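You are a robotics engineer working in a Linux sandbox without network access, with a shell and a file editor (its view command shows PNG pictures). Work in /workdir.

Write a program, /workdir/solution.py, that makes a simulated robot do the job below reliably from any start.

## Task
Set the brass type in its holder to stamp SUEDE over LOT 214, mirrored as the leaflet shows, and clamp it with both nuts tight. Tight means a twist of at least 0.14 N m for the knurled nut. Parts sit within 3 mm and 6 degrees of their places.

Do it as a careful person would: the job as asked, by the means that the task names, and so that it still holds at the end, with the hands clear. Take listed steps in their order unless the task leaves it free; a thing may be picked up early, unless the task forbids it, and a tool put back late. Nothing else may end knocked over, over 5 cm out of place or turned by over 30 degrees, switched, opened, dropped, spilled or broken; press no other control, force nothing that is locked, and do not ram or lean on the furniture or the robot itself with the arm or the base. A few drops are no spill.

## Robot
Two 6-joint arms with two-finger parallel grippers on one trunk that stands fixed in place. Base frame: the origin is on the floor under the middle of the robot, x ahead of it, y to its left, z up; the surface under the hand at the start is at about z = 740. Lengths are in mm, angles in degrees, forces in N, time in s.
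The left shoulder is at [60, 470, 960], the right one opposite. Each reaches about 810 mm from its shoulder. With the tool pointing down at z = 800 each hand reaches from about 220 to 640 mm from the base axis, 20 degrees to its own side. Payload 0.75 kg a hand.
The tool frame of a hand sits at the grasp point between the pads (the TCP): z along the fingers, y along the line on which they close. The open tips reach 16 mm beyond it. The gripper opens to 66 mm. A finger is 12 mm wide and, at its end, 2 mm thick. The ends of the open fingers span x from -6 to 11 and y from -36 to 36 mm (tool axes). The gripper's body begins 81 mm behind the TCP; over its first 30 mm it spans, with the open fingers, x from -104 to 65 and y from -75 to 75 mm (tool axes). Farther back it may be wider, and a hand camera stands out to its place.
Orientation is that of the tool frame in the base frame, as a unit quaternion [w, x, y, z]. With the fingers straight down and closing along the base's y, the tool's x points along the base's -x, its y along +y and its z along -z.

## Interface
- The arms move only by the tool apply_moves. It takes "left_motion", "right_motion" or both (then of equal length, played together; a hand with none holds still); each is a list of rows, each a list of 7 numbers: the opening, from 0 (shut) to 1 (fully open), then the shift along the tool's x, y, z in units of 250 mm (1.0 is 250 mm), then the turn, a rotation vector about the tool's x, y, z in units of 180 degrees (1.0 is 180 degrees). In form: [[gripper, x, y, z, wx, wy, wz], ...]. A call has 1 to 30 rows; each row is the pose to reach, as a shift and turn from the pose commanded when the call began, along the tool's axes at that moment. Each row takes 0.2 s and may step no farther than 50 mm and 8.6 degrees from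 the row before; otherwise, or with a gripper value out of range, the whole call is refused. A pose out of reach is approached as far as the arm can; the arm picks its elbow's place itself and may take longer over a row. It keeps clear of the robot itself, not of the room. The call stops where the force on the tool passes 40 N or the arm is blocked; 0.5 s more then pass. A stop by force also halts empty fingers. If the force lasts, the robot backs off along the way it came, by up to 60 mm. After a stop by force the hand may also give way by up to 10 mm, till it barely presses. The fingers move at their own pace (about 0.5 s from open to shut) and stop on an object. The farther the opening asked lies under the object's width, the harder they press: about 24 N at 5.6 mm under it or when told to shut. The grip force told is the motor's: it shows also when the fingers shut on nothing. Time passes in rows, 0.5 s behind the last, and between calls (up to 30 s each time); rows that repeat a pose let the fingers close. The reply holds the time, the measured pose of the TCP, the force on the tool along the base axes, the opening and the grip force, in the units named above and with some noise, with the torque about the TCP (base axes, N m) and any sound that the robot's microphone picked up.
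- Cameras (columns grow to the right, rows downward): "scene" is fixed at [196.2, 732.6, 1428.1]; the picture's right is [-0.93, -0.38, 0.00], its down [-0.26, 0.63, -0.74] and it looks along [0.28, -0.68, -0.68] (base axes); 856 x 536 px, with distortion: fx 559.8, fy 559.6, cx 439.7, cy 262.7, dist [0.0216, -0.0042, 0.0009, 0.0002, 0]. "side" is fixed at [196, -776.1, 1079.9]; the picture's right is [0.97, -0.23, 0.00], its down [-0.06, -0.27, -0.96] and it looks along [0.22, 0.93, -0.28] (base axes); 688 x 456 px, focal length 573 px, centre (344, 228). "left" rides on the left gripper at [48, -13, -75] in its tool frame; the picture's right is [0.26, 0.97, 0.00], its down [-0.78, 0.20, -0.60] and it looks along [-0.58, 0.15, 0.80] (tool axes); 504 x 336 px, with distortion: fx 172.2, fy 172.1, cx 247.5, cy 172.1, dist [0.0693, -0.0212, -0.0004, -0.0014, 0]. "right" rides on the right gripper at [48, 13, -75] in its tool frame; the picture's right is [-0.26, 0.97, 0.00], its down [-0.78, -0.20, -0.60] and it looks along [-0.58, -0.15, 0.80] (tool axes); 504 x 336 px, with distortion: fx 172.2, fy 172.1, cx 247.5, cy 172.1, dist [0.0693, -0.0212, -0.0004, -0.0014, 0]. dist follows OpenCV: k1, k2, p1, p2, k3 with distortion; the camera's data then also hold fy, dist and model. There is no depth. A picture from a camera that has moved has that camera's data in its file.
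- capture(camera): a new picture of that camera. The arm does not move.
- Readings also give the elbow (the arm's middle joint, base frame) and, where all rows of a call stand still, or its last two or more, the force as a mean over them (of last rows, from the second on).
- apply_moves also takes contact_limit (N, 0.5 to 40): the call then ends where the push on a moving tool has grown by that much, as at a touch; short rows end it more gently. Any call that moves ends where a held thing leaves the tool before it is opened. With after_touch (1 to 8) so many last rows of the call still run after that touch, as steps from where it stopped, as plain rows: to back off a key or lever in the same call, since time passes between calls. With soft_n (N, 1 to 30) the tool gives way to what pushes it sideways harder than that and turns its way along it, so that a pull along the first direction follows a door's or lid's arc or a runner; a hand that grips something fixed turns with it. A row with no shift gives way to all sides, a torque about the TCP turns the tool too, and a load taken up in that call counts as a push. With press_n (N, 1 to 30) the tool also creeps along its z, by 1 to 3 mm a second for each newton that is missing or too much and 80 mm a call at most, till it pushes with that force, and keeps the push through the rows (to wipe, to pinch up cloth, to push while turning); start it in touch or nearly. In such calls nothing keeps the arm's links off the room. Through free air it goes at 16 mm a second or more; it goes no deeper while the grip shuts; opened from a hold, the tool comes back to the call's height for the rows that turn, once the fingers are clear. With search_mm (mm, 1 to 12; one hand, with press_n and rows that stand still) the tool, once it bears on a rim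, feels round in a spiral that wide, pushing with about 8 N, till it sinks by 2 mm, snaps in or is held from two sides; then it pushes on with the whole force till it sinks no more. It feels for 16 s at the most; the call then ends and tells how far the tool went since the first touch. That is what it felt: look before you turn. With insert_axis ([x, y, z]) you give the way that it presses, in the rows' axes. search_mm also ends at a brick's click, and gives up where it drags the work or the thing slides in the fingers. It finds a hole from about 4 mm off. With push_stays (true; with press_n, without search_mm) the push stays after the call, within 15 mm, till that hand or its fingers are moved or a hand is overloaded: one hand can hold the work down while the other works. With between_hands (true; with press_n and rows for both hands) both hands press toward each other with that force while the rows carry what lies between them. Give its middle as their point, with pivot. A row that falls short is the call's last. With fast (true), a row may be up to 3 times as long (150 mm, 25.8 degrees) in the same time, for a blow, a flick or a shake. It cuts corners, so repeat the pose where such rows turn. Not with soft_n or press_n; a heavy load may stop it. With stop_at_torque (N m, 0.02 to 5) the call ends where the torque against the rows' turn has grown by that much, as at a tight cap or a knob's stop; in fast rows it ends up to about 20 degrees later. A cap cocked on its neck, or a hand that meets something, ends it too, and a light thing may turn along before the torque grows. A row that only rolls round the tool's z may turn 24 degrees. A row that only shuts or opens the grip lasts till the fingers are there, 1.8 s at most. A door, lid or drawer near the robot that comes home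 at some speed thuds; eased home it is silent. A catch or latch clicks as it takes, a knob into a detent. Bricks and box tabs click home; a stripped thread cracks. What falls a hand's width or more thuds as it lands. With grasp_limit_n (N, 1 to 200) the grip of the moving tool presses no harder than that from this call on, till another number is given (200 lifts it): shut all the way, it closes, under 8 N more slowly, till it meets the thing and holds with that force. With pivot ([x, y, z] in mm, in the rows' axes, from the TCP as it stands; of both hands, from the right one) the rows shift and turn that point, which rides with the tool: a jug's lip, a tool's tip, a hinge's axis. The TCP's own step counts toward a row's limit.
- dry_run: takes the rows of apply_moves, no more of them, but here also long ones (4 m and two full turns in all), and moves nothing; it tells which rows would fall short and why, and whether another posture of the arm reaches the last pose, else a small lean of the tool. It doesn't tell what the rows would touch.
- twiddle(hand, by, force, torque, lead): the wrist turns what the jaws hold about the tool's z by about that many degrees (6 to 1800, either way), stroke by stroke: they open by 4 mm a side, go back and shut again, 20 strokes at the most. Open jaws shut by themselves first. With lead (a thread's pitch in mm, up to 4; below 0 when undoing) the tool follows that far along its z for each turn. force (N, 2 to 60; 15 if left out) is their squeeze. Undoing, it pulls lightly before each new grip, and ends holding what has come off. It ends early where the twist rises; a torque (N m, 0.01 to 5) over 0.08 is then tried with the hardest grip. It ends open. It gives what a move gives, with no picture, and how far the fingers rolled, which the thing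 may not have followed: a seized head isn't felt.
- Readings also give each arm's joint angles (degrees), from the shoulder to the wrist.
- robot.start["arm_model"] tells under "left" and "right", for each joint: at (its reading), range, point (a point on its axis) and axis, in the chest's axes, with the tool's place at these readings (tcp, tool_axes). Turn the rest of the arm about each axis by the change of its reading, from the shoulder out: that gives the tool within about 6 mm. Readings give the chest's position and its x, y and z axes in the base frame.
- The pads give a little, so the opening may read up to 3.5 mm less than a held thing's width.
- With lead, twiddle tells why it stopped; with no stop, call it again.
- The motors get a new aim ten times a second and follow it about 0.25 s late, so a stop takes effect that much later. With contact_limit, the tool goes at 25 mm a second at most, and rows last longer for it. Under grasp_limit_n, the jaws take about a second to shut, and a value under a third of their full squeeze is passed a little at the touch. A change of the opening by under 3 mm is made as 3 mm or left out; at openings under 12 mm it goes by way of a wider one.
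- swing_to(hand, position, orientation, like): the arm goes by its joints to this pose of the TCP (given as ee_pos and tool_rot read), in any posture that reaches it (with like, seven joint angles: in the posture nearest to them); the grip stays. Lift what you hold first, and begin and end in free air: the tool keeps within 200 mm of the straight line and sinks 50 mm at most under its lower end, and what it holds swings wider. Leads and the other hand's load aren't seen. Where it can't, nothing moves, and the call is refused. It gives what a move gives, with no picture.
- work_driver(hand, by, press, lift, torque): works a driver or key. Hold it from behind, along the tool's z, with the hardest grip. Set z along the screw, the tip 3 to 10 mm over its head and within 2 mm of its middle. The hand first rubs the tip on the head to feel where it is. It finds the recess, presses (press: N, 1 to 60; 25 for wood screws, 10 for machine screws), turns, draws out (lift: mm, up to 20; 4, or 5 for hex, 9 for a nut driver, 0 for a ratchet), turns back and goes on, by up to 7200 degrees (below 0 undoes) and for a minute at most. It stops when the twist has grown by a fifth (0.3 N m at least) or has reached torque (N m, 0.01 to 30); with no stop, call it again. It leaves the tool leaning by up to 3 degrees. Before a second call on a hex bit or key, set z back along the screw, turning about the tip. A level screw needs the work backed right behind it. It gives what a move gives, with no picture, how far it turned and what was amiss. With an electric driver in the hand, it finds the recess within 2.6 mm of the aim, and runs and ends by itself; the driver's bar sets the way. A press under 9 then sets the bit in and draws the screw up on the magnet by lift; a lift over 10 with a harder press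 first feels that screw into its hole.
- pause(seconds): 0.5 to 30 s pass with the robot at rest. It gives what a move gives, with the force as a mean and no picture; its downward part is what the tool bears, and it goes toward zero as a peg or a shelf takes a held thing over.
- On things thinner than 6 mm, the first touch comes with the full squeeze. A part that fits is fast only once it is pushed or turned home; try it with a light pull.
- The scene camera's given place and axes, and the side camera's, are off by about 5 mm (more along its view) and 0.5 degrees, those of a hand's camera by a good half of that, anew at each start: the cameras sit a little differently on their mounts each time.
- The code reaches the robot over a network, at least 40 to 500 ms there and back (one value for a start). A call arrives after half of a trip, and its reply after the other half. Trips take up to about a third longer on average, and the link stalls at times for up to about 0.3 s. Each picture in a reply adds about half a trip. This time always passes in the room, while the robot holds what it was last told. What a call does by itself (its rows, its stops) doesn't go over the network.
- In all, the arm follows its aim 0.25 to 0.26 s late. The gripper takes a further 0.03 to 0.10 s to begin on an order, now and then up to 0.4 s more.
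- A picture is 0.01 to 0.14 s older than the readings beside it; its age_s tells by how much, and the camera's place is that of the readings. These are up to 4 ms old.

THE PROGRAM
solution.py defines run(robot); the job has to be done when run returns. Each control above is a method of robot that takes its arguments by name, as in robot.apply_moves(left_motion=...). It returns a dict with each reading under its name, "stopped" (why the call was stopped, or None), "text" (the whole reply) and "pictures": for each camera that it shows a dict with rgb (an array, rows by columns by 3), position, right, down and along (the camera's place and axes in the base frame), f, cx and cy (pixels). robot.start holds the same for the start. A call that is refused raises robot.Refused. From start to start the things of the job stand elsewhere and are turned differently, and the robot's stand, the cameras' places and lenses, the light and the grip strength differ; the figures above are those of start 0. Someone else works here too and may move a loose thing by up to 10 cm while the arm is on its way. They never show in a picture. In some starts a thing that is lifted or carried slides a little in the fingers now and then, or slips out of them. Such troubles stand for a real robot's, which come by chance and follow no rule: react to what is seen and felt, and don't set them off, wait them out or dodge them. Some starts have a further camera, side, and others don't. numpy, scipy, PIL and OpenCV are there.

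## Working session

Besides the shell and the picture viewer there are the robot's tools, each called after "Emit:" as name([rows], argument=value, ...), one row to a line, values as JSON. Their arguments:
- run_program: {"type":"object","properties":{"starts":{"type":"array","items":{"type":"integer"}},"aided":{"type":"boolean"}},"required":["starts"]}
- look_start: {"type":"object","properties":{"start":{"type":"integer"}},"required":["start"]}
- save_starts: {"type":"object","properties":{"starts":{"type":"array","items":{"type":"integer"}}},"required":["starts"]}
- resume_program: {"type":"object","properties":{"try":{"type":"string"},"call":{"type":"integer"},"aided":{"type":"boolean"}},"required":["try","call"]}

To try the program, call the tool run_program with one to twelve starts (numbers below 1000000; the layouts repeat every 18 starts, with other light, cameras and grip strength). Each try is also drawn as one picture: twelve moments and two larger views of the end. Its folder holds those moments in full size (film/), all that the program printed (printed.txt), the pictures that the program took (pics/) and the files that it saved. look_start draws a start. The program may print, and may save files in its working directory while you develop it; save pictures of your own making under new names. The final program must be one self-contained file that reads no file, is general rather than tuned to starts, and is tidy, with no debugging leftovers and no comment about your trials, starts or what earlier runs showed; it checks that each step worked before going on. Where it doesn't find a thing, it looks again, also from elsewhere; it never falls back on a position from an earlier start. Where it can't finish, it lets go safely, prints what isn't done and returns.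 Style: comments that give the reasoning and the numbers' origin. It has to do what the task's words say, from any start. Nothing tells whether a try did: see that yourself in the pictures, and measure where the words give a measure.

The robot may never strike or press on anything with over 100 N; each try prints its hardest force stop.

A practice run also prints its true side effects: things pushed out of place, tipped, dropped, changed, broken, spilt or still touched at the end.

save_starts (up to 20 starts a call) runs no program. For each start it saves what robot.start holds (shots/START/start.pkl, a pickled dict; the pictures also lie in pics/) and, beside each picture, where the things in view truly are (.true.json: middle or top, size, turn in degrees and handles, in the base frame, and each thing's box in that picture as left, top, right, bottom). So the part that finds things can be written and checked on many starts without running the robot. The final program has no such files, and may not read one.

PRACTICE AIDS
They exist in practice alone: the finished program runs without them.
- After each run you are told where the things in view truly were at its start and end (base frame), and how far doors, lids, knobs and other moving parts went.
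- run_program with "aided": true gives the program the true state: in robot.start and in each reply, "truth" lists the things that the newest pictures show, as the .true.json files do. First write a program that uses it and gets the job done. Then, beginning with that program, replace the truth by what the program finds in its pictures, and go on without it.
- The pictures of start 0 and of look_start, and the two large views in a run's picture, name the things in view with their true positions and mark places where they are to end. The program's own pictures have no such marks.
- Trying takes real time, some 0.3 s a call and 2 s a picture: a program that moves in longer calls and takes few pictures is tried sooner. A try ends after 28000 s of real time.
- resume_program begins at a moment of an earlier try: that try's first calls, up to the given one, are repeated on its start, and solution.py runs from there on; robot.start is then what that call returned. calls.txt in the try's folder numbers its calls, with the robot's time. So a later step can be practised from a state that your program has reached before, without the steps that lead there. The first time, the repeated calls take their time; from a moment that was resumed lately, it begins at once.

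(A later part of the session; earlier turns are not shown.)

```bash
cd /workdir && sed -n 678,1150p solution.py
```

```text
# ---------------------------------------------------------------- shapes

def outline_marks(outline, z, spacing):
    """Points along a closed outline at height z, each with the outline's direction there."""
    corners = np.c_[outline, np.full(len(outline), z)]
    return np.vstack([line_marks(a, b, spacing) for a, b in zip(corners, np.roll(corners, -1, 0))])


def line_marks(a, b, spacing):
    a, b = np.asarray(a, float), np.asarray(b, float)
    count = max(round(norm(b - a) / spacing), 1)
    return np.c_[a + np.outer((np.arange(count) + 0.5) / count, b - a), [unit(b - a)] * count]


def rectangle(x0, x1, y0, y1):
    return np.array([[x0, y0], [x1, y0], [x1, y1], [x0, y1]], float)


def circle(diameter, x=0.0, y=0.0, corners=20):
    a = np.arange(corners) * 2 * np.pi / corners
    return np.c_[x + np.cos(a) * diameter / 2, y + np.sin(a) * diameter / 2]


class Prism:
    """A convex outline (anticlockwise) drawn up from z0 to z1."""

    def __init__(self, outline, z0, z1):
        self.outline, self.z0, self.z1 = outline, z0, z1
        self.corners = np.vstack([np.c_[outline, np.full(len(outline), z)] for z in (z0, z1)])
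        sides = unit(np.roll(outline, -1, 0) - outline)[:, ::-1] * [1, -1]
        self.normals = np.vstack([np.c_[sides, np.zeros(len(sides))], Z, -Z])
        self.offsets = (self.corners @ self.normals.T).max(0)

    def edges(self, spacing):
        uprights = self.outline if len(self.outline) == 4 else []
        return np.vstack([outline_marks(self.outline, z, spacing) for z in (self.z0, self.z1)]
                         + [line_marks([*c, self.z0], [*c, self.z1], spacing) for c in uprights])

    def distance(self, points):
        """Beyond the nearest face; negative inside."""
        return (points @ self.normals.T - self.offsets).max(-1)

    def hides(self, points, eye):
        """Whether the lines of sight from the eye to the points pass through the solid."""
        room, rate = self.offsets - 0.15 - points @ self.normals.T, (eye - points) @ self.normals.T
        reach = room / np.where(abs(rate) < 1e-9, 1e-9, rate)
        return np.where(rate < 0, reach, 0).max(1) < np.where(rate >= 0, reach, 1).min(1)


class Shape:
    """Convex parts, and marks (point and direction) on the edges that a picture shows."""

    def __init__(self, parts, marks):
        self.parts, self.marks = parts, np.vstack(marks)
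        self.corners = np.vstack([part.corners for part in parts])

    def distance(self, points):
        return np.min([part.distance(points) for part in self.parts], axis=0)

    def hides(self, points, eye):
        return np.any([part.hides(points, eye) for part in self.parts], axis=0)


def box(x0, x1, y0, y1, z0, z1):
    return Prism(rectangle(x0, x1, y0, y1), z0, z1)


# Each sort's width (mm) and its mirrored glyph, traced from close pictures: outlines in tenths
# of a mm about the middle of the face, holes after a "/". B and 7 are spares, known only so
# that they are not taken for something else.
SORTS = {
    "S": (20, "-13,67 -41,56 -42,26 -19,36 -4,40 12,37 16,30 8,21 -21,6 -39,-8 -47,-25 -48,-37 "
              "-40,-52 -25,-62 0,-68 18,-67 46,-54 46,-22 21,-38 7,-42 -9,-40 -15,-32 -7,-20 "
              "24,-4 40,9 47,23 48,35 41,49 28,59 11,66"),
    "U": (22, "-70,67 -70,-17 -68,-32 -55,-50 -28,-64 0,-67 28,-64 55,-50 68,-32 70,-17 70,67 "
              "38,67 37,-21 28,-34 0,-40 -28,-34 -37,-21 -38,67"),
    "E": (19, "49,67 -49,67 -49,40 15,40 15,13 -47,13 -47,-12 15,-12 15,-41 -50,-41 -50,-67 49,-67"),
    "D": (22, "75,67 3,67 -22,62 -48,50 -64,36 -75,11 -75,-11 -62,-38 -43,-54 -17,-64 10,-67 75,-67"
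              "/41,40 -4,39 -26,31 -41,12 -41,-12 -26,-30 -2,-39 41,-41"),
    "L": (15, "51,67 17,67 17,-41 -52,-41 -52,-67 51,-67"),
    "O": (18, "0,67 -30,62 -54,48 -70,26 -76,0 -70,-26 -54,-48 -30,-62 0,-67 30,-62 54,-48 70,-26 "
              "76,0 70,26 54,48 30,62/0,41 -23,35 -40,20 -46,0 -40,-20 -23,-35 0,-41 23,-35 40,-20 "
              "46,0 40,20 23,35"),
    "T": (16, "-67,67 -67,41 -17,41 -17,-67 17,-67 17,41 67,41 67,67"),
    "2": (15, "50,54 24,66 1,67 -15,63 -34,50 -43,30 -41,11 -31,-10 -6,-41 -53,-41 -53,-67 55,-67 "
              "55,-58 8,-10 -5,7 -8,18 -5,32 8,38 24,36 50,19"),
    "1": (12, "-18,67 -18,-67 18,-67 18,67"),
    "4": (17, "-41,67 -41,0 -57,-2 -57,-27 -41,-28 -41,-67 -6,-67 -6,-28 58,-27 58,-11 -23,67"
              "/-7,14 7,-1 -7,-1"),
    "B": (21, "57,67 -5,67 -22,64 -40,51 -46,35 -38,8 -54,-7 -59,-26 -52,-48 -36,-60 -12,-67 57,-67"
              "/24,-12 -12,-12 -24,-26 -15,-39 24,-41/24,40 -3,40 -12,28 -2,15 24,14"),
    "7": (15, "-54,67 -54,59 17,-67 47,-56 -8,41 54,41 54,67"),
}
GLYPHS = {name: [np.array([p.split(",") for p in loop.split()], float) / 10
                 for loop in outlines.split("/")] for name, (_, outlines) in SORTS.items()}
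WIDTH = {"spacer": 9, **{name: width for name, (width, _) in SORTS.items()}}

# All further sizes were measured in pictures located on the grid.
BODY, FOOT, FOOT_HEIGHT, FACE = 16.0, 22.0, 7.8, 12.7       # FACE: glyph over a type's middle
NUT, NUT_HEIGHT = 22.0, 9.0
BAR_WIDTH, BAR_HEIGHT, STUD_X, STUD_HEIGHT = 20.6, 5.0, 82.0, 14.0
HOLDER_TOP, POCKET_END, POCKET_DEPTH, ROW_Y = MAT_Z + 23.7, 51.7, 8.0, 19.3
BOARD_TOP, BAR_ON_REST = MAT_Z + 10, MAT_Z + 18.3


def piece_shape(width, bottom, top, glyph=()):
    """A body on a wider foot, x along the row. Bevels make it look 0.2 mm smaller all round."""
    x, body, foot, step = width / 2 - 0.2, BODY / 2 - 0.2, FOOT / 2 - 0.2, bottom + FOOT_HEIGHT
    parts = [box(-x, x, -foot, foot, bottom, step), box(-x, x, -body, body, step, top)]
    marks = np.vstack([part.edges(1.8) for part in parts])
    marks = marks[(abs(marks[:, 2] - step) > 0.01) | (abs(marks[:, 1]) > body - 0.01)]
    return Shape(parts, [marks] + [outline_marks(loop, FACE, 0.9) for loop in glyph])


def nut_shape():
    disc = Prism(circle(NUT - 0.4), -NUT_HEIGHT / 2, NUT_HEIGHT / 2)
    return Shape([disc], [disc.edges(1.8)] + [outline_marks(circle(6.2), z, 1) for z in (disc.z0, disc.z1)])


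def bar_shape():
    bar = box(-95, 95, -BAR_WIDTH / 2, BAR_WIDTH / 2, -BAR_HEIGHT / 2, BAR_HEIGHT / 2)
    return Shape([bar], [bar.edges(4)] + [outline_marks(circle(7, x), bar.z1, 1) for x in (-STUD_X, STUD_X)])


def rest_shape():
    """The bar's wooden rest, about the bar's middle: a base and two cross-pieces."""
    parts = [box(-104, 104, -20, 20, -18.3, -14)] + [box(x - 6, x + 6, -20, 20, -18.3, -2.5) for x in (-55, 55)]
    return Shape(parts, [parts[0].edges(50)])


def holder_shape():
    """Origin on top, between the studs; the red stripe lies toward -y."""
    block = box(-98, 98, -45.7, 39.5, MAT_Z - HOLDER_TOP, 0)
    studs = [Prism(circle(5.6, x, corners=12), 0, STUD_HEIGHT) for x in (-STUD_X, STUD_X)]
    marks = [outline_marks(block.outline, 0, 4), outline_marks(rectangle(-40, 40, -42.7, -35.7), 0.3, 1.5)]
    marks += [outline_marks(rectangle(-POCKET_END, POCKET_END, y - 11.75, y + 11.75), 0, 4)
              for y in (-ROW_Y, ROW_Y)]
    return Shape([block] + studs, marks + [outline_marks(stud.outline, stud.z1, 2) for stud in studs])


SHAPES = {name: piece_shape(WIDTH[name], -13, 10.6, GLYPHS[name]) for name in SORTS}
SHAPES.update(spacer=piece_shape(9, -10, 9.8), nut=nut_shape(), bar=bar_shape(), rest=rest_shape(),
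              holder=holder_shape())
BLANKS = {width: piece_shape(width, -13, 10.6) for width in (12, 15, 17, 19, 22)}


class Thing:
    """A shape at a pose. A type whose glyph has not been read yet is named "type"."""

    def __init__(self, name, T, shape=None, score=1.0):
        self.name, self.T, self.shape, self.score = name, T, shape or SHAPES[name], score
        self.kind = "type" if name in SORTS else name

    @property
    def at(self):
        return self.T[:3, 3]

    @property
    def corners(self):
        return apply(self.T, self.shape.corners)

    @property
    def solids(self):
        return [apply(self.T, part.corners) for part in self.shape.parts]

    def moved(self, by):
        return Thing(self.name, by @ self.T, self.shape, self.score)

    def distance(self, points):
        return self.shape.distance(apply(inv(self.T), points))

    def hides(self, points, eye):
        return self.shape.hides(apply(inv(self.T), points), apply(inv(self.T), eye))

    def beside(self, xy):
        """How far points lie outside its outline from above; negative inside."""
        outline = Prism(cv2.convexHull(np.float32(self.corners[:, :2]))[:, 0].astype(float), 0, 1)
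        return (xy @ outline.normals[:-2, :2].T - outline.offsets[:-2]).max(-1)


# ---------------------------------------------------------------- fitting shapes to pictures

def edge_offsets(view, shape, T, reach):
    """For each visible mark: how far the strongest nearby edge lies from it (px), how clear
    that edge is (0 to 1), the mark's place, and its pixel shift per mm of movement."""
    marks = shape.marks[~shape.hides(shape.marks[:, :3], apply(inv(T), view.eye))]
    points = apply(T, marks[:, :3])
    uv = view.pixels(points)
    keep = view.sees(uv)
    points, uv, marks = points[keep], uv[keep], marks[keep]
    if len(points) < 4:
        return np.zeros(0), np.zeros(0), np.zeros((0, 3)), np.zeros((0, 3))
    shifts = (view.pixels(points[:, None] + 0.1 * np.eye(3)) - uv[:, None]) / 0.1
    along = unit(np.einsum("ni,nij->nj", marks[:, 3:] @ T[:3, :3].T, shifts))
    normal = along[:, ::-1] * [1, -1]
    steps = np.arange(-reach - 1.5, reach + 1.6, 0.5)
    line = uv[:, None] + steps[:, None] * normal[:, None]
    colour = sum(sample(view.tone, line + k * along[:, None]) for k in (-1, 0, 1)) / 3
    contrast = norm(colour[:, 4:] - colour[:, :-4], axis=-1) * view.sees(line[:, 2:-2])
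    steps, middle = steps[3:-3], contrast[:, 1:-1]
    peaks = middle * (middle >= contrast[:, :-2]) * (middle >= contrast[:, 2:])
    best = np.argmax(peaks * np.exp(-(steps / reach) ** 2), axis=1)
    rows = np.arange(len(best))
    before, top, after = (contrast[rows, best + k] for k in range(3))
    offset = steps[best] + 0.25 * (before - after) / np.minimum(before - 2 * top + after, -1e-6)
    clarity = peaks[rows, best] ** 2 / (peaks[rows, best] ** 2 + 2.0 ** 2)
    return offset.clip(-reach, reach), clarity, points, np.einsum("nij,nj->ni", shifts, normal)


# How far a pose may be off: mm along three axes, then degrees about them.
FLAT, LOOSE = (4, 4, 0.1, 0.1, 0.1, 12), (4, 4, 3, 12, 12, 12)


def refine(views, shape, T, freedom, reaches=(6, 5, 4, 3, 2, 2), axes=None):
    """Moves a shape onto the edges in the views; returns its pose and how well they match.

    `freedom` counts in the shape's own axes unless others are given.
    """
    start, R = T, T[:3, :3] if axes is None else axes
    spread = np.maximum(np.r_[freedom[:3], rad(freedom[3:])], 1e-5)
    for reach in reaches:
        offset, clarity, points, gain = map(np.concatenate, zip(
            *(edge_offsets(view, shape, T, reach) for view in views)))
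        if len(offset) < 10:
            return start, 0.0
        J = np.c_[gain @ R, np.cross(points - T[:3, 3], gain) @ R]
        moved = np.r_[(T - start)[:3, 3] @ R, turn_of(T[:3, :3] @ start[:3, :3].T) @ R]
        step = np.zeros(6)
        for _ in range(3):
            w = clarity / (1 + ((offset - J @ step) / (0.4 * reach)) ** 2) ** 2
            step = np.linalg.solve((J.T * w) @ J + np.diag(spread ** -2),
                                   J.T @ (w * offset) - moved / spread ** 2)
        T = pose(T[:3, 3] + R @ step[:3], turn(R @ step[3:]) @ T[:3, :3])
    return T, np.mean(clarity * np.exp(-(offset - J @ step) ** 2 / 1.5))


# ---------------------------------------------------------------- finding things from above

class Plan:
    """A raster over the table; rows run along y, columns along x."""

    def __init__(self, low, high, cell):
        self.cell = cell
        self.xy = np.stack(np.meshgrid(*(np.arange(a, b, cell) for a, b in zip(low, high))), -1)

    def at_height(self, z):
        return np.dstack([self.xy, np.full(self.xy.shape[:2], z)])

    def painted(self, views, material, z, screen=None):
        """The share of a material at height z; near and steep views count most."""
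        points, total, weight = self.at_height(z), 0, 1e-12
        for view in views:
            uv, sight = view.pixels(points), view.eye - points
            w = view.sees(uv) * (100 * sight[..., 2] / (sight ** 2).sum(-1)) ** 4
            if screen:
                w *= ~screen.hides(points.reshape(-1, 3), view.eye).reshape(w.shape)
            total, weight = total + w * sample(view.classes[material], uv), weight + w
        return (total / weight / 255).astype(np.float32)

    def mean_over(self, shares, outline):
        """For each cell, the mean of the shares within an outline about it."""
        half = int(abs(outline).max() / self.cell) + 1
        kernel = np.zeros((2 * half + 1, 2 * half + 1), np.uint8)
        cv2.fillPoly(kernel, [np.int32((outline / self.cell + half) * 16)], 1, shift=4)
        return cv2.filter2D(shares, -1, np.float32(kernel / kernel.sum()), borderType=cv2.BORDER_CONSTANT)

    def best_place(self, patches, yaws, allowed, z):
        """The pose at which patches (shares, weight, x0, x1, y0, y1) sum highest, and that sum."""
        best = -np.inf, None
        for degrees in yaws:
            R = about(Z, degrees)
            score = allowed * sum(weight * self.mean_over(shares, rectangle(*span) @ R[:2, :2].T)
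                                  for shares, weight, *span in patches)
            if score.max() > best[0]:
                best = score.max(), pose([*self.xy.reshape(-1, 2)[score.argmax()], z], R)
        return best[::-1]

    def spots(self, layers, allowed, least):
        """Places, best first, where a patch the size of a piece stands out in one of the layers."""
        score, ring = 0, circle(44, corners=16)
        for shares in layers:
            round_it = np.array([self.mean_over(shares, circle(10, *xy)) for xy in ring])
            strip = np.minimum(round_it[:8], round_it[8:]).max(0)       # goes on at both sides
            score = np.maximum(score, self.mean_over(shares, circle(16)) - np.maximum(round_it.mean(0), strip))
        score = cv2.GaussianBlur(score, (0, 0), 3 / self.cell)
        peaks = allowed & (score > least) & (score == ndimage.maximum_filter(score, int(24 / self.cell)))
        return list(self.xy[peaks][np.argsort(-score[peaks])])


def windows(image, size):
    """All size x size cuts of a square image, one to a row, and each one's offset in cells."""
    cuts = np.lib.stride_tricks.sliding_window_view(image, (size, size))
    steps = np.arange(len(cuts)) - (len(cuts) - 1) / 2
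    return np.float32(cuts.reshape(-1, size * size)), np.stack(np.meshgrid(steps, steps), -1).reshape(-1, 2)


def square(size, cell):
    steps = (np.arange(size) - (size - 1) / 2) * cell
    return np.dstack([*np.meshgrid(steps, steps), np.zeros((size, size))])


# ---- types, by their glyphs

def face_picture(views, T, size, cell):
    """How pale the plane of a type's face is, averaged over the views that show it."""
    points, total, weight = apply(T, square(size, cell) + FACE * Z), 0, 1e-9
    for view in views:
        uv, sight = view.pixels(points), view.eye - T[:3, 3]
        w = view.sees(uv) * max(100 * sight @ T[:3, 2] / (sight @ sight), 0) ** 4
        total, weight = total + w * (sample(view.rgb, uv) @ [0, 1, -0.6]), weight + w
    return total / weight


@functools.lru_cache(None)
def stencil(name, degrees, size, cell):
    """A glyph with zero mean and unit norm over its face, and that face."""
    R, drawn = about(Z, degrees)[:2, :2], []
    for loops in (GLYPHS[name], [rectangle(0.9 - WIDTH[name] / 2, WIDTH[name] / 2 - 0.9, -7.3, 7.3)]):
        fine = np.zeros((6 * size, 6 * size), np.float32)
        cv2.fillPoly(fine, [np.int32((loop @ R.T / cell + size / 2) * 6) for loop in loops], 1)
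        drawn.append(cv2.resize(cv2.GaussianBlur(fine, (0, 0), 2 / cell), (size, size),
                                interpolation=cv2.INTER_AREA).ravel())
    glyph, face = drawn[0], np.float32(drawn[1] > 0.5)
    return unit((glyph - glyph @ face / face.sum()) * face), face


def likeness(cuts, choices, size, cell):
    """Correlation of each cut with each (name, degrees); faint pictures count less."""
    glyphs, faces = (np.array(a).T for a in zip(*(stencil(*c, size, cell) for c in choices)))
    area = faces.sum(0)
    return cuts @ glyphs / np.sqrt(cuts ** 2 @ faces - (cuts @ faces) ** 2 / area + 5 ** 2 * area)


def glyph_match(views, name, T):
    return likeness(face_picture(views, T, 56, 0.4).reshape(1, -1), [(name, 0)], 56, 0.4).item()


def read_face(views, T, yaws, freedom):
    """The type whose face lies in the plane of T's and within 9 mm of it, scored by its glyph."""
    choices = [(name, degrees) for name in SORTS for degrees in yaws]
    cuts, offsets = windows(face_picture(views, T, 56, 0.75), 32)
    scores = likeness(cuts, choices, 32, 0.75)
    found = []
    for k in np.argsort(-scores.max(0))[:6]:
        name, degrees = choices[k]
        guess = T @ pose([*offsets[scores[:, k].argmax()] * 0.75, 0], about(Z, degrees))
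        for flip in (0, 180) if name == "S" else (0,):      # an S nearly fits upside down
            fitted = refine(views, SHAPES[name], guess @ pose(R=about(Z, flip)), freedom, (3, 2, 2, 2))[0]
            found.append(Thing(name, fitted, score=glyph_match(views, name, fitted)))
    return max(found, key=lambda thing: thing.score)


# ---- anything in any posture, by its outline

def resting_ups(shape):
    """The directions, in its own axes, that point up when a shape lies on a flat top."""
    if len(shape.parts) == 1:
        return [Z, X]
    foot, body = shape.parts
    return [Z, X, unit(np.array([0, body.z1 - foot.z1, -(FOOT - BODY) / 2])), -Z]


def resting(shape, up, xy, ground, degrees=0):
    """The pose with that direction up and the lowest point on the ground."""
    axis = np.cross(up, Z) if abs(up[2]) < 0.999 else X
    R = about(Z, degrees) @ turn(unit(axis) * np.arccos(np.clip(up[2], -1, 1)))
    return pose([*xy, ground - (shape.corners @ up).min()], R)


def leaning_ups(shape):
    """Further directions, about 22 degrees apart; a half turn about z changes no outline."""
    if len(shape.parts) == 1:
        return [about(Y, a) @ Z for a in (22, 45, 68)]
    return [about(Z, b) @ about(Y, a) @ Z for a, count in ((22, 3), (45, 6), (68, 8), (90, 8), (112, 8), (135, 4))
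            for b in np.arange(count) * 180 / count]


def colours(views, thing):
    """The share of each material on a thing, over the views that show it."""
    points = np.vstack([solid.mean(0) + k * (solid - solid.mean(0)) for solid in thing.solids for k in (0.4, 0.7)])
    pixels = [view.pixels(points) for view in views]
    pixels = [(view, uv[view.sees(uv)]) for view, uv in zip(views, pixels)]
    count = 255 * max(sum(len(uv) for _, uv in pixels), 1)
    return {material: sum(sample(view.classes[material], uv).sum() for view, uv in pixels if len(uv)) / count
            for material in views[0].classes}


def looks_like(views, thing):
    share = colours(views, thing)
    return {"type": share["gold"] > 0.15 and share["brass"] > 0.4,
            "nut": share["steel"] > 0.5 and share["gold"] < 0.15,
            "spacer": share["grey"] > 0.2 and share["gold"] < 0.15,
            "bar": max(share["blue"], share["mat"]) > 0.6}[thing.kind]


def outline_scores(views, shape, material, poses):
    """How well each pose's outline, shifted by up to 10 mm, covers the material; and the shifts."""
    centre, size, cell, scores = poses[0][:3, 3], 48, 1.25, 0
    corners = [np.array([apply(T, part.corners) for T in poses]) for part in shape.parts]
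    bar = 0.3 if material == "grey" else 0.5        # the spacer's sides mirror the mat
    for view in views:
        uv, eye = view.pixels(square(size + 16, cell) + centre), view.eye - centre
        shares = (sample(view.classes[material], uv) / 255 - bar) * view.sees(uv)
        cuts, offsets = windows(shares * unit(eye)[2], size)
        drawn = np.zeros((len(poses), size, size), np.uint8)
        for part in corners:
            sight = part - view.eye
            flat = (eye[:2] - sight[..., :2] * eye[2] / sight[..., 2:]) / cell + (size - 1) / 2
            for canvas, points in zip(drawn, np.int32(flat * 16)):
                cv2.fillConvexPoly(canvas, cv2.convexHull(points), 1, shift=4)
        scores = scores + cuts @ np.float32(drawn.reshape(len(poses), -1).T)
    return scores, offsets * cell


def find_posture(views, name, xy, grounds):
    """A nut, the spacer or an unread type near xy, however it lies; scored by its edges."""
    shapes = list(BLANKS.values()) if name == "type" else [SHAPES[name]]
    material = {"type": "brass", "spacer": "grey", "nut": "steel"}[name]
    typical, found = shapes[len(shapes) // 2], []
    for ups, keep in ((resting_ups(typical), 5), (leaning_ups(typical), 4)):
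        level = len(ups) == len(resting_ups(typical))
        poses = [resting(typical, up, xy, ground, degrees)
                 for ground in grounds for up in ups for degrees in range(0, 360, 15)]
        scores, offsets = outline_scores(views, typical, material, poses)
        chosen = []
        for k in np.argsort(-scores.max(0)):
            guess = shifted(poses[k], [*offsets[scores[:, k].argmax()], 0])
            if all(abs(guess[:3, :3] - T[:3, :3])[:, 2].max() > 0.3 or abs(guess[2, 3] - T[2, 3]) > 8
                   or (name != "nut" and abs(guess[:3, 0] @ T[:3, 0]) < 0.92) for T in chosen):
                chosen.append(guess)
                if len(chosen) == keep:
                    break
        for guess, shape in itertools.product(chosen, shapes):
            up = guess[2, :3]
            guess = shifted(guess, Z * ((typical.corners @ up).min() - (shape.corners @ up).min()))
            T, score = refine(views, shape, guess, FLAT if level else LOOSE, axes=np.eye(3))
            found.append(Thing(name, T, shape, score * (1 if level else 0.85)))
    return max(found, key=lambda thing: thing.score)


def fallen_bars(views, places):
    """Poses for a bar that lies or leans anyhow near those places: blue on it, none round it.

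    Of many random guesses the best are kept and varied, by less each time.
    """
    face = np.array([(x, y, BAR_HEIGHT / 2) for x in np.linspace(-90, 90, 13) for y in (-6, 6)])
    ring = outline_marks(rectangle(-101, 101, -17, 17), 0, 16)[:, :3]
    weights = np.r_[np.ones(len(face)), np.full(len(ring), -0.7)]
    random, count, found = np.random.default_rng(0), 6000, []
    for _ in range(3):
        guesses = np.c_[random.choice(places, count),       # then height, heading and slope
                        random.uniform([MAT_Z, 0, -25], [MAT_Z + 45, 180, 25], (count, 3))]
        for spread in 8 * 0.8 ** np.arange(12):
            guesses[:, 2] = np.maximum(guesses[:, 2], MAT_Z + 2 + 95 * abs(np.sin(rad(guesses[:, 4]))))
            R = Rotation.from_euler("ZY", guesses[:, 3:], True).as_matrix()
            points, score = np.vstack([face, ring]) @ R.transpose(0, 2, 1) + guesses[:, None, :3], 0
            for view in views:
                uv = view.pixels(points)
                score = score + (sample(view.classes["blue"], uv) * view.sees(uv)) @ weights
            best = np.argsort(-score)[:40]
            T = pose(guesses[best[0], :3], R[best[0]])
            guesses = np.repeat(guesses[best], 20, 0) + random.normal(0, spread, (800, 5)) * [1, 1, 1, 0.5, 0.5]
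        found.append(T)
    return found


# ---------------------------------------------------------------- the bench's layout

def leaflet_shape():
    """An A3 sheet that leans back by 16 degrees, as a wedge: x back, y up, z along its edge."""
    wedge = Prism(np.array([[-4.0, 0], [140, 0], [140, 300], [78, 300]]), -213, 213)
    return Shape([wedge], [wedge.edges(50)])
```

```bash
cd /workdir && sed -n 1150,1640p solution.py
```

```text
class Layout:
    """The mat and what stays where it is on it, found in pictures from above."""

    def __init__(self, views):
        eyes = np.array([view.eye for view in views])
        plan = Plan(eyes.min(0)[:2] - [120, 200], eyes.max(0)[:2] + [420, 200], 2.0)
        x, y = plan.xy.transpose(2, 0, 1)

        mat = plan.painted(views, "mat", MAT_Z)
        parts, _ = ndimage.label(ndimage.binary_opening(mat > 0.6, iterations=2))
        areas = np.bincount(parts.ravel())
        cells = plan.xy[(areas[parts] > 0.1 * areas[1:].max(initial=0)) & (parts > 0)]
        if len(cells) < 10000:
            raise Trouble("the mat is not in view")
        self.low, self.high = np.percentile(cells, [0.3, 99.7], axis=0) + [[-1], [1]]
        self.middle = (self.low + self.high) / 2
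        on_mat = (abs(plan.xy - self.middle) < (self.high - self.low) / 2).all(-1)

        # The leaflet's white front edge is 420 mm long, with mat before it and at both ends.
        paper = plan.painted(views, "grey", MAT_Z + 3)
        front, score = plan.best_place(
            [(paper, 1, 0, 14, -210, 210), (paper, -1, -12, 0, -210, 210),
             (paper, -0.25, 0, 14, 210, 230), (paper, -0.25, 0, 14, -230, -210)],
            np.arange(-15, 15.1), on_mat & (x > self.middle[0]), MAT_Z)
        if score < 0.4:
            raise Trouble("the leaflet is not in view")
        self.leaflet = Thing("leaflet", front @ pose(R=about(X, 90)), leaflet_shape())
        self.front = front

        wood = plan.painted(views, "wood", BOARD_TOP, self.leaflet)
        self.boards = []
        for side in (1, -1):
            T, score = plan.best_place([(wood, 1, -55, 55, -106, 106)], np.arange(-15, 15.1),
                                       on_mat & ((y - self.middle[1]) * side > 0), BOARD_TOP)
            if score > 0.6:
                board = box(-55, 55, -106, 106, MAT_Z - BOARD_TOP, 0)
                shape = Shape([board], [outline_marks(board.outline, 0, 5)])
                self.boards.append(Thing("board", refine(views, shape, T, FLAT)[0], shape))

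        # The wall, and the neighbours' places: low things in front, their leaflets behind.
        (x0, y0), (x1, y1) = self.low, self.high
        blocks = [box(x1, x1 + 300, y0 - 600, y1 + 600, 0, 2000)]
        for start, end in ((y0 - 600, y0 - 75), (y1 + 55, y1 + 600)):
            blocks += [box(x0, x1, start, end, 0, MAT_Z + 60), box(x0 + 300, x1, start, end, 0, MAT_Z + 320)]
        self.fixtures = [self.leaflet, *self.boards,
                         *(Thing("room", np.eye(4), Shape([b], [b.edges(999)])) for b in blocks)]

    def workspace(self, plan, beyond=0):
        """The cells on the mat, or just beside it, that the leaflet leaves free."""
        local = apply(inv(self.front), plan.at_height(MAT_Z))
        return ((plan.xy > self.low + [6, -beyond]).all(-1) & (plan.xy < self.high - [30, -beyond]).all(-1)
                & ((local[..., 0] < -12) | (abs(local[..., 1]) > 220)))

    def inside_board(self, xy):
        """How far points lie within a board's outline; negative outside."""
        return np.max([-board.beside(xy) for board in self.boards] + [np.full(np.shape(xy)[:-1], -99)], axis=0)

    def find_holder(self, views):
        plan = Plan(self.low, self.high, 2.0)
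        red, grey = (plan.painted(views, name, HOLDER_TOP, self.leaflet) for name in ("red", "grey"))
        T, score = plan.best_place([(red, 1, -40, 40, -43, -35), (grey, 0.5, -95, 95, -30, 38)],
                                   range(0, 360, 5), self.workspace(plan), HOLDER_TOP)
        T, match = refine(views, SHAPES["holder"], T, FLAT)
        return Thing("holder", T, score=match) if score > 0.6 else None

    def find_bar(self, views):
        """On its rest, or wherever else it fits clearly better."""
        plan = Plan(self.low - [30, 80], self.high + [0, 80], 2.0)
        free, blue = self.workspace(plan, 45), plan.painted(views, "blue", BAR_ON_REST, self.leaflet)
        T, share = plan.best_place([(blue, 2, -95, 95, -10, 10), (blue, -1, -105, 105, -20, 20)],
                                   range(0, 180, 3), free, BAR_ON_REST)
        guesses = [(T, FLAT, 1)] * int(share > 0.4)
        for z in (MAT_Z + 5, HOLDER_TOP + 10):
            blue = np.maximum(blue, plan.painted(views, "blue", z, self.leaflet))
        if (free & (blue > 0.4)).any():
            guesses += [(T, LOOSE, 0.85) for T in fallen_bars(views, plan.xy[free & (blue > 0.4)])]
        found = []
        for T, freedom, credit in guesses:
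            T, match = refine(views, SHAPES["bar"], T, freedom, (9, 6, 5, 4, 3, 2, 2))
            found.append(Thing("bar", T, score=match * credit))
        return max(found, key=lambda bar: bar.score, default=None)


# ---------------------------------------------------------------- moving about and looking

TRAVEL_Z = MAT_Z + 50       # 8 mm over the tallest thing: type set in the holder
LEANING_Z = MAT_Z + 90      # and over the end of a fallen bar that leans on that
EDGE_ZONE = 125             # twice the height of travel, from the mat's front edge
STOCK = {"bar": 1, "nut": 2, "type": 13, "spacer": 1}       # 11 sorts for the job and 2 spares
# Scores of an outline's fit: the right one gets 0.4 to 0.7, chance edges get up to 0.4.
SURE, DOUBTFUL = 0.42, 0.27


class Bench:
    """Both arms and what is known of the things on the table."""

    def __init__(self, robot):
        self.robot = robot
        self.arms = [Arm(robot, "left"), Arm(robot, "right")]
        self.layout = self.holder = self.rest = None
        self.loose = []         # types, spacer, bar and nuts that lie about
        self.fitted = []        # what is in or on the holder
        self.active = None      # the one arm that is not parked
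        self.held = None        # what it holds, posed in its tool frame
        self.origin = None      # the tool's pose when it took that
        self.slid = 0           # how far that seems to have slid down since
        self.astray = []        # things that have to be looked for
        self.travel_z = TRAVEL_Z
        self.random = np.random.default_rng(0)

    # ---- keeping clear

    def obstacles(self, skip=()):
        things = [*self.layout.fixtures, self.holder, self.rest, *self.loose, *self.fitted]
        return [thing for thing in things if thing and thing not in skip]

    def room(self, poses, gap, skip=(), load=None):
        """The least clearance (mm, up to 20) of the hand and its load at each of the tool poses."""
        local, extra = hand_points(gap)
        if load is not None:
            local, extra = np.vstack([local, load]), np.r_[extra, np.zeros(len(load))]
        poses = np.reshape(poses, (-1, 4, 4))
        points = local @ poses[:, :3, :3].transpose(0, 2, 1) + poses[:, None, :3, 3]
        least = (points[..., 2] - extra).min(1) - MAT_Z
        low, high = points.min((0, 1)), points.max((0, 1))
        for thing in self.obstacles(skip):
            a, b = thing.corners.min(0) - 26, thing.corners.max(0) + 26
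            if (a < high).all() and (b > low).all():
                rows, columns = np.nonzero(((points > a) & (points < b)).all(-1))
                np.minimum.at(least, rows, thing.distance(points[rows, columns]) - extra[columns])
        return np.minimum(least, 20)

    def grounds(self, xy):
        """The heights on which something at about xy may rest."""
        board, holder = self.layout.inside_board(xy), -self.holder.beside(xy)
        bar = any(thing.name == "bar" for thing in self.fitted)
        return ([MAT_Z] * int(max(board, holder) < 12) + [BOARD_TOP] * int(board > -12)
                + [HOLDER_TOP] * int(holder > -8)
                + [HOLDER_TOP + (BAR_HEIGHT if bar else -POCKET_DEPTH)] * int(holder > 8))

    def resting_poses(self, thing, ups):
        """Poses with room for a thing and the fingers, closest together where both arms reach."""
        plan = Plan(self.layout.low + 35, self.layout.high - 35, 8.0)
        free = np.min([other.beside(plan.xy) for other in self.obstacles([thing]) if other.name != "board"], 0) > 32
        depth = self.layout.inside_board(plan.xy)
        reach = np.max([norm(plan.xy - arm.shoulder[:2], axis=-1) for arm in self.arms], 0)
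        half, poses = 72 if thing.name == "bar" else 1, []
        for degrees in range(0, 360, 20 if thing.name == "nut" else 30):
            outline = rectangle(-half, half, -1, 1) @ about(Z, degrees)[:2, :2].T
            fits = np.any([plan.mean_over(np.float32(free & level), outline) > 0.99
                           for level in (depth < -30, depth > 22)], 0)
            xy = plan.xy[fits][np.argsort(reach[fits])]
            for spacing in range(50, 122, 6):
                if len(xy):
                    poses += [resting(thing.shape, up, xy[0], self.grounds(xy[0])[0], degrees) for up in ups]
                    xy = xy[norm(xy - xy[0], axis=1) > spacing]
        return poses

    def load_points(self):
        return self.held and apply(self.held.T, self.held.shape.marks[::3, :3])

    def lowest(self, poses, gap):
        """The height of the lowest point of the hand and its load."""
        points = np.vstack([hand_points(gap)[0]] + ([self.load_points()] if self.held else []))
        return (poses[..., 2, :3] @ points.T).min(-1) + poses[..., 2, 3]

    def hover(self, arm, T, gap=OPEN):
        """The pose over T from which the hand may travel; at the end of its reach, further in."""
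        height = max(self.travel_z + 5 - self.lowest(T, gap), 0)
        inward = unit((arm.shoulder - T[:3, 3]) * [1, 1, 0])
        tops = [shifted(T, height * (Z + slope * inward)) for slope in (0, 0.15, 0.3, 0.6, 1)]
        return max(tops, key=lambda top: min(arm.slack(top) - min(arm.slack(T), 0), -2))

    def rise(self, **options):
        arm = self.active
        for tries in range(4):
            if self.lowest(arm.tool, arm.gap) > self.travel_z:
                return
            arm.line(shifted(self.hover(arm, arm.tool, arm.gap), 4 * tries * Z), ease=False, **options)
        raise Trouble(f"the {arm.name} hand does not come clear")

    def lift(self):
        """A piece tumbles for up to twice the height of its fall, so near the table's edge the
        load rises on a slant away from it, as far as the things behind it allow."""
        arm = self.active
        low, top = shifted(arm.tool, 12 * Z), self.hover(arm, arm.tool, arm.gap)
        inward = self.layout.low[0] + EDGE_ZONE - low[0, 3]
        for share, aside in itertools.product((1, 0.75, 0.5, 0.25), (0, 0.4, -0.4, 0.8, -0.8)) if inward > 10 else ():
            end = shifted(top, inward * share * (X + aside * Y))
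            poses = np.array([between(low, end, s) for s in np.linspace(0.1, 1, 19)])
            if arm.slack(poses).min() > 0 and self.room(poses, arm.gap, load=self.load_points()).min() > 8:
                arm.follow(np.vstack([arm.line_path(arm.tool, low, 5), arm.line_path(low, end, 14)]), ease=False)
                break
        self.rise()

    def use(self, arm):
        if self.active not in (None, arm):
            self.park(self.active)
        self.active = arm

    def park(self, arm):
        """Out to its own side, clear of the other arm and of the job."""
        goal = pose([270, arm.side * 410, 930], DOWN)
        if self.layout:
            self.travel(arm, goal, OPEN, ease=False)
        else:
            arm.swing(arm.joints_for(goal), OPEN, ease=False)
        self.active = None

    def travel(self, arm, goal, opening=None, ease=True):
        """Goes to a pose in free air by the lowest clear way, so that a slipping load falls little."""
        self.use(arm)
        self.rise()
        load, gap, start = self.load_points(), max(arm.gap, opening or 0), arm.tool
        ends = np.array([start, goal])
        margin = min(self.room(ends, gap, load=load).min() - 1, 8)
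        floor = min(self.lowest(ends, gap).min() - 0.5, self.travel_z)
        least = min(arm.slack(ends).min(), 0) - 2
        # Beside the leaflet the way in and out is along x, and the wrist has room to turn only
        # in front of the shoulder.
        home = arm.joints_for(pose([340, arm.side * 330, 930], DOWN))
        for by_home, back_a, back_b, lift in sorted(
                itertools.product((0, 1), (0, 70, 160), (0, 70, 160), (0, 15, 35, 70, 120)),
                key=lambda way: np.dot(way, [400, 1, 1, 2])):
            A, B = shifted(start, [-back_a, 0, lift]), shifted(goal, [-back_b, 0, lift])
            if min(arm.slack(A), arm.slack(B)) < least:
                continue
            stops = [arm.joints_for(A), arm.joints_for(B)]
            stops[1:1] = [np.r_[home[:5], q[5]] for q in stops] * by_home
            legs = [arm.swing_path(*pair) for pair in zip(stops, stops[1:])]
            path = np.vstack([arm.line_path(start, A, 30)] * bool(lift or back_a) + legs
                             + [arm.line_path(B, goal, 25)] * bool(lift or back_b))
            if np.isnan(path).any():
                continue
            poses = np.array([arm.tool_at(q) for q in path])
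            if (arm.slack(poses).min() > least and self.lowest(poses, gap).min() > floor
                    and self.room(poses, gap, load=load).min() > margin):
                return arm.follow(path, opening, ease)
        raise Trouble("no clear way for the arm")

    # ---- pictures

    def look_at(self, target, distance=110, earlier=()):
        """A picture of a point from about that far, from another side than the earlier views."""
        count, options = 1500, []
        for arm in self.arms:
            uniform = self.random.uniform
            R = Rotation.from_euler("zyz", np.c_[uniform(-180, 180, count), uniform(0, 42, count),
                                                 uniform(-180, 180, count)], True).as_matrix() @ DOWN
            # The fingers hide the picture's lower half.
            ray = np.c_[uniform(-0.5, 0.5, count), uniform(-0.62, -0.3, count), np.ones(count)]
            ray = np.einsum("nij,nj->ni", R @ arm.camera[:3, :3], unit(ray))
            far = distance * uniform(1, 2, count)
            poses = np.tile(np.eye(4), (count, 1, 1))
            poses[:, :3, :3], poses[:, :3, 3] = R, target - ray * far[:, None] - R @ arm.camera[:3, 3]
            cost = (1.5 * far / distance + 6 * (ray[:, 2] + 0.85) ** 2 + 0.5 * (arm is not self.active)
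                    + 0.3 * abs(arm.joints_for(poses) - arm.q).max(1))
            for view in earlier:
                cost += 2 * np.exp(-np.sum((ray - unit(target - view.eye)) ** 2, 1) / 0.3)
            usable = (arm.slack(poses) > 3) & (poses[:, 2, 3] > self.travel_z + 18) & (ray[:, 2] < -0.55)
            options += [(cost[k], arm, poses[k]) for k in np.flatnonzero(usable)]
        for _, arm, T in sorted(options, key=lambda option: option[0])[:300]:
            if self.lowest(T, OPEN) > self.travel_z + 5 and self.room(T, OPEN) > 9:
                self.travel(arm, T, OPEN)
                return arm.look()
        if distance > 400:
            raise Trouble("no place to look from")
        return self.look_at(target, 1.3 * distance, earlier)

    def look_round(self, target, distance, count, views=()):
        views = list(views)
        for _ in range(count):
            views.append(self.look_at(target, distance, views))
        return views

    def mat_middle(self):
        """Roughly where the mat lies sideways, from the first pictures."""
        ys = []
        for arm in self.arms:
            view = View(self.robot.start["pictures"][arm.name], arm.gains)
            pixels = np.argwhere(view.classes["mat"])[::20, ::-1]
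            if len(pixels):
                rays = unit(view.rays(pixels)) @ view.T[:3, :3].T
                rays = rays[rays[:, 2] < -0.4]
                ys.extend(view.eye[1] + rays[:, 1] * (MAT_Z - view.eye[2]) / rays[:, 2])
        return np.percentile(ys, [1, 99]).mean() if ys else 0.0

    def sweep(self, arm, middle):
        """Pictures of an arm's half of the mat; the turns of the wrist also calibrate the arm."""
        self.use(arm)
        views = []
        for x, out, z, spin, lean in ((340, 330, 890, 0, 0), (390, 300, 880, 25, 25), (420, 250, 870, 100, 0),
                                      (350, 190, 880, -20, 0), (400, 150, 890, -35, 25), (330, 40, 880, 20, 0),
                                      (400, 30, 900, 0, 25), (410, 140, 870, -90, 10), (420, 320, 870, -140, 0)):
            T = pose([x, middle + arm.side * out, z], about(Z, spin * arm.side) @ about(Y, -lean) @ DOWN)
            for _ in range(14):
                if arm.slack(T) > 1:
                    arm.swing(arm.joints_for(T), OPEN, ease=False)
                    views.append(arm.look())
                    break
                T = shifted(T, 15 * unit((arm.shoulder - T[:3, 3]) * [1, 1, 0]))
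        if len(arm.sightings) < 4:
            raise Trouble(f"the {arm.name} camera cannot make out the mat's grid")
        for view in views:
            arm.place(view)
        return views

    def survey(self):
        """Calibrates the arms, maps the table and takes stock."""
        left, right = self.arms
        middle = self.mat_middle()
        for arm in self.arms:
            arm.resync()
        self.park(right)
        first = self.sweep(left, middle)
        right.fit[13:15] = left.fit[13:15]
        second = self.sweep(right, middle)
        self.agree(first, second)
        views = first + second
        self.layout = Layout(views)
        for y in (self.layout.low[1] + 90, self.layout.high[1] - 90):       # beside the leaflet
            views.append(self.look_at(np.array([self.layout.high[0] - 130, y, MAT_Z]), 190))
        self.holder = self.layout.find_holder(views) or self.layout.find_holder(self.look_everywhere())
        if not self.holder:
            raise Trouble("the holder is not in view")
        self.loose = []
        for kind in STOCK:
            self.take_stock(views, kind)

    def look_everywhere(self):
        """Goes across the table, taking pictures until all of it has been seen from near enough."""
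        plan = Plan(self.layout.low + [10, -40], self.layout.high + [-50, 45], 15.0)
        unseen, views = plan.at_height(MAT_Z)[self.layout.workspace(plan, 45)], []
        while len(unseen):
            target = unseen[norm(unseen - unseen[0], axis=1) < 90].mean(0)
            view = self.look_at(target, 150)
            views.append(view)
            seen = (view.sees(view.pixels(unseen)) & (norm(unseen - view.eye, axis=1) < 300)
                    & ~self.layout.leaflet.hides(unseen, view.eye))
            aside = norm(unseen - target, axis=1)
            unseen = unseen[~seen & (aside > aside.min() + 20)]     # also if no picture can show it
        return views

    def agree(self, first, second):
        """The grid repeats every 50 mm: shifts the right arm's frame to where both see the same."""
        eyes = np.array([view.eye[:2] for view in first + second]).mean(0)
        plan = Plan(eyes - [100, 250], eyes + [300, 250], 5.0)
        a, b = ([plan.painted(views, name, MAT_Z + 10) for name in ("wood", "red", "gold", "blue")]
                for views in (first, second))
        steps = max(itertools.product((-1, 0, 1), repeat=2),
                    key=lambda s: np.sum(a * np.roll(b, (10 * s[1], 10 * s[0]), (1, 2))))
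        self.arms[1].fit[13:15] += 50 * np.array(steps)
        for view in second:
            self.arms[1].place(view)

    # ---- taking stock

    def read_upright(self, views, xy):
        thing = max((read_face(views, pose([*xy, ground + 13]), range(0, 360, 10), FLAT)
                     for ground in self.grounds(xy)), key=lambda thing: thing.score)
        # A tilted face may pass for another glyph, but then the body's edges do not fit.
        edges = refine(views, thing.shape, thing.T, FLAT, (2,))[1]
        return thing if thing.score > 0.9 and edges > SURE else None

    def recognise(self, views, kind, xy):
        """What the views show of that kind near xy, or None."""
        thing = kind == "type" and self.read_upright(views, xy)
        if thing:
            return thing
        thing = find_posture(views, kind, xy, self.grounds(xy))
        if kind == "type":
            read = read_face(views, thing.T, (0, 180), (2, 2, 2, 5, 5, 5))
            if read.score > 0.85:
                return read
        apart = all(other.distance(thing.at) > 0 for other in self.obstacles(self.loose + self.fitted))
        return thing if thing.score > DOUBTFUL and apart and looks_like(views, thing) else None

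    def inspect(self, kind, xy):
        """Looks closely, from further sides as long as there is doubt."""
        views = []
        for count in (2, 1, 1):
            views = self.look_round(np.array([*xy, self.grounds(xy)[0] + 14]), 110, count, views)
            thing = self.recognise(views, kind, xy)
            if thing and (thing.score > 0.9 or (len(views) > 2 and thing.score > SURE)):
                break
        return thing

    def note(self, thing):
        """Adds a thing to the stock, in place of what was thought to be there and of its own old entry."""
        self.loose = [other for other in self.loose if norm(other.at - thing.at) > 11]
        alike = [other for other in self.loose if other.name == thing.name != "type"]
        if alike and len(alike) >= (2 if thing.name in ("E", "nut") else 1):
            self.loose.remove(min(alike, key=lambda other: norm(other.at - thing.at)))
        self.loose.append(thing)

    def take_stock(self, views, kind, near=None):
        """Adds what is lacking of a kind, from all over the table or from round a point."""
        if kind == "bar":
            bar = self.layout.find_bar(views)
            if bar:
                self.note(bar)
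                if abs(bar.at[2] - BAR_ON_REST) < 3:
                    self.rest = Thing("rest", bar.T)
            return
        plan = Plan(self.layout.low - [30, 80], self.layout.high + [0, 80], 2.0)
        free = self.layout.workspace(plan, 45)
        if near is not None:
            free &= norm(plan.xy - near, axis=-1) < 130
        # These two mirror other things' colours, and are bare until something has been carried.
        for thing in filter(None, (self.holder, self.rest)) if self.origin is None else ():
            free &= thing.beside(plan.xy) > 5
        ground = np.where(self.holder.beside(plan.xy) < 0, HOLDER_TOP, MAT_Z)
        fitted = [solid for thing in self.fitted if thing.name != "bar" for solid in thing.solids]
        views = [view.without(fitted) for view in views]

        def painted(material, z):
            return plan.painted(views, material, ground + z, self.layout.leaflet)

        if kind == "type":
            spots = plan.spots([(painted("gold", 12) + painted("brass", 12)) / 2], free, 0.1)
        elif kind == "nut":
            spots = plan.spots([painted("steel", z) for z in (7, 17)], free, 0.15)
        else:
            spots = plan.spots([painted("grey", z) for z in (9, 20, 30)], free, 0.06)
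        spots = [xy for xy in spots if self.unclaimed(xy)][:self.lacking(kind) + 7]
        if near is not None:
            spots.insert(3, near)
        for xy in spots if kind == "type" else []:
            close = sorted(views, key=lambda view: norm(view.eye - [*xy, MAT_Z]))
            close = [view for view in close if view.sees(view.pixels([[*xy, MAT_Z + 20]]))[0]][:4]
            thing = close and self.unclaimed(xy) and self.read_upright(close, xy)
            if thing:
                self.note(thing)
        doubtful = []
        for xy in spots:
            thing = self.lacking(kind) > 0 and self.unclaimed(xy) and self.inspect(kind, xy)
            if thing:
                (self.note if thing.score > SURE else doubtful.append)(thing)
        for thing in sorted(doubtful, key=lambda thing: -thing.score):
            if self.lacking(kind) > 0 and self.unclaimed(thing.at[:2]):
                self.note(thing)

    def forget(self, thing):
        self.loose = [other for other in self.loose if other is not thing]
        self.fitted = [other for other in self.fitted if other is not thing]

    def search(self, thing):
        """Looks for a thing within the 10 cm by which it may have been moved or have fallen."""
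        self.forget(thing)
        if thing.name == "bar":
            self.travel_z = LEANING_Z
        views = self.look_round(np.array([*thing.at[:2], MAT_Z]), 220 if thing.name == "bar" else 160, 3)
        if thing is not self.holder:
            return self.take_stock(views, thing.kind, thing.at[:2])
        found = self.layout.find_holder(views) or self.layout.find_holder(self.look_everywhere())
        if not found:
            raise Lost(thing)
        self.move_holder(found.T)

    def search_everywhere(self, kind):
        self.loose = [thing for thing in self.loose if thing.kind != kind]
        self.take_stock(self.look_everywhere(), kind)

    def local(self, T):
        """A pose in the holder's axes."""
        return inv(self.holder.T) @ T

    def move_holder(self, T):
        for thing in self.fitted:
            thing.T = T @ inv(self.holder.T) @ thing.T
        self.holder.T = T

    def unclaimed(self, xy):
        return all(thing.beside(xy) > 5 for thing in self.loose) and all(
            thing.beside(xy) > 0 for thing in self.fitted if thing.name != "bar")

    def lacking(self, kind):
        return STOCK[kind] - sum(thing.kind == kind for thing in self.loose + self.fitted)


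# ---------------------------------------------------------------- planning how to move a thing

LEANS = np.arange(0, 360, 7.5)      # the directions of approach about a line of closing
APPROACH, RELEASE = 12.0, 7.0       # how much wider than a thing the fingers come and go
EXTRA_MOVE = 3.0                    # the cost of a move; a lean of 30 degrees costs 1
# Places of the fingertips against the middle of a pinch: to the side of it, and past it.
FINGERTIPS = np.array(list(itertools.product(PAD_X / 2 * np.arange(-3, 4), (0,), (4.5, 3.2, 2, 0.5, -1))))
LOOSE_HOLD = (FINGERTIPS[:, 0] / 8) ** 2 + ((4.5 - FINGERTIPS[:, 2]) / 6) ** 2
```

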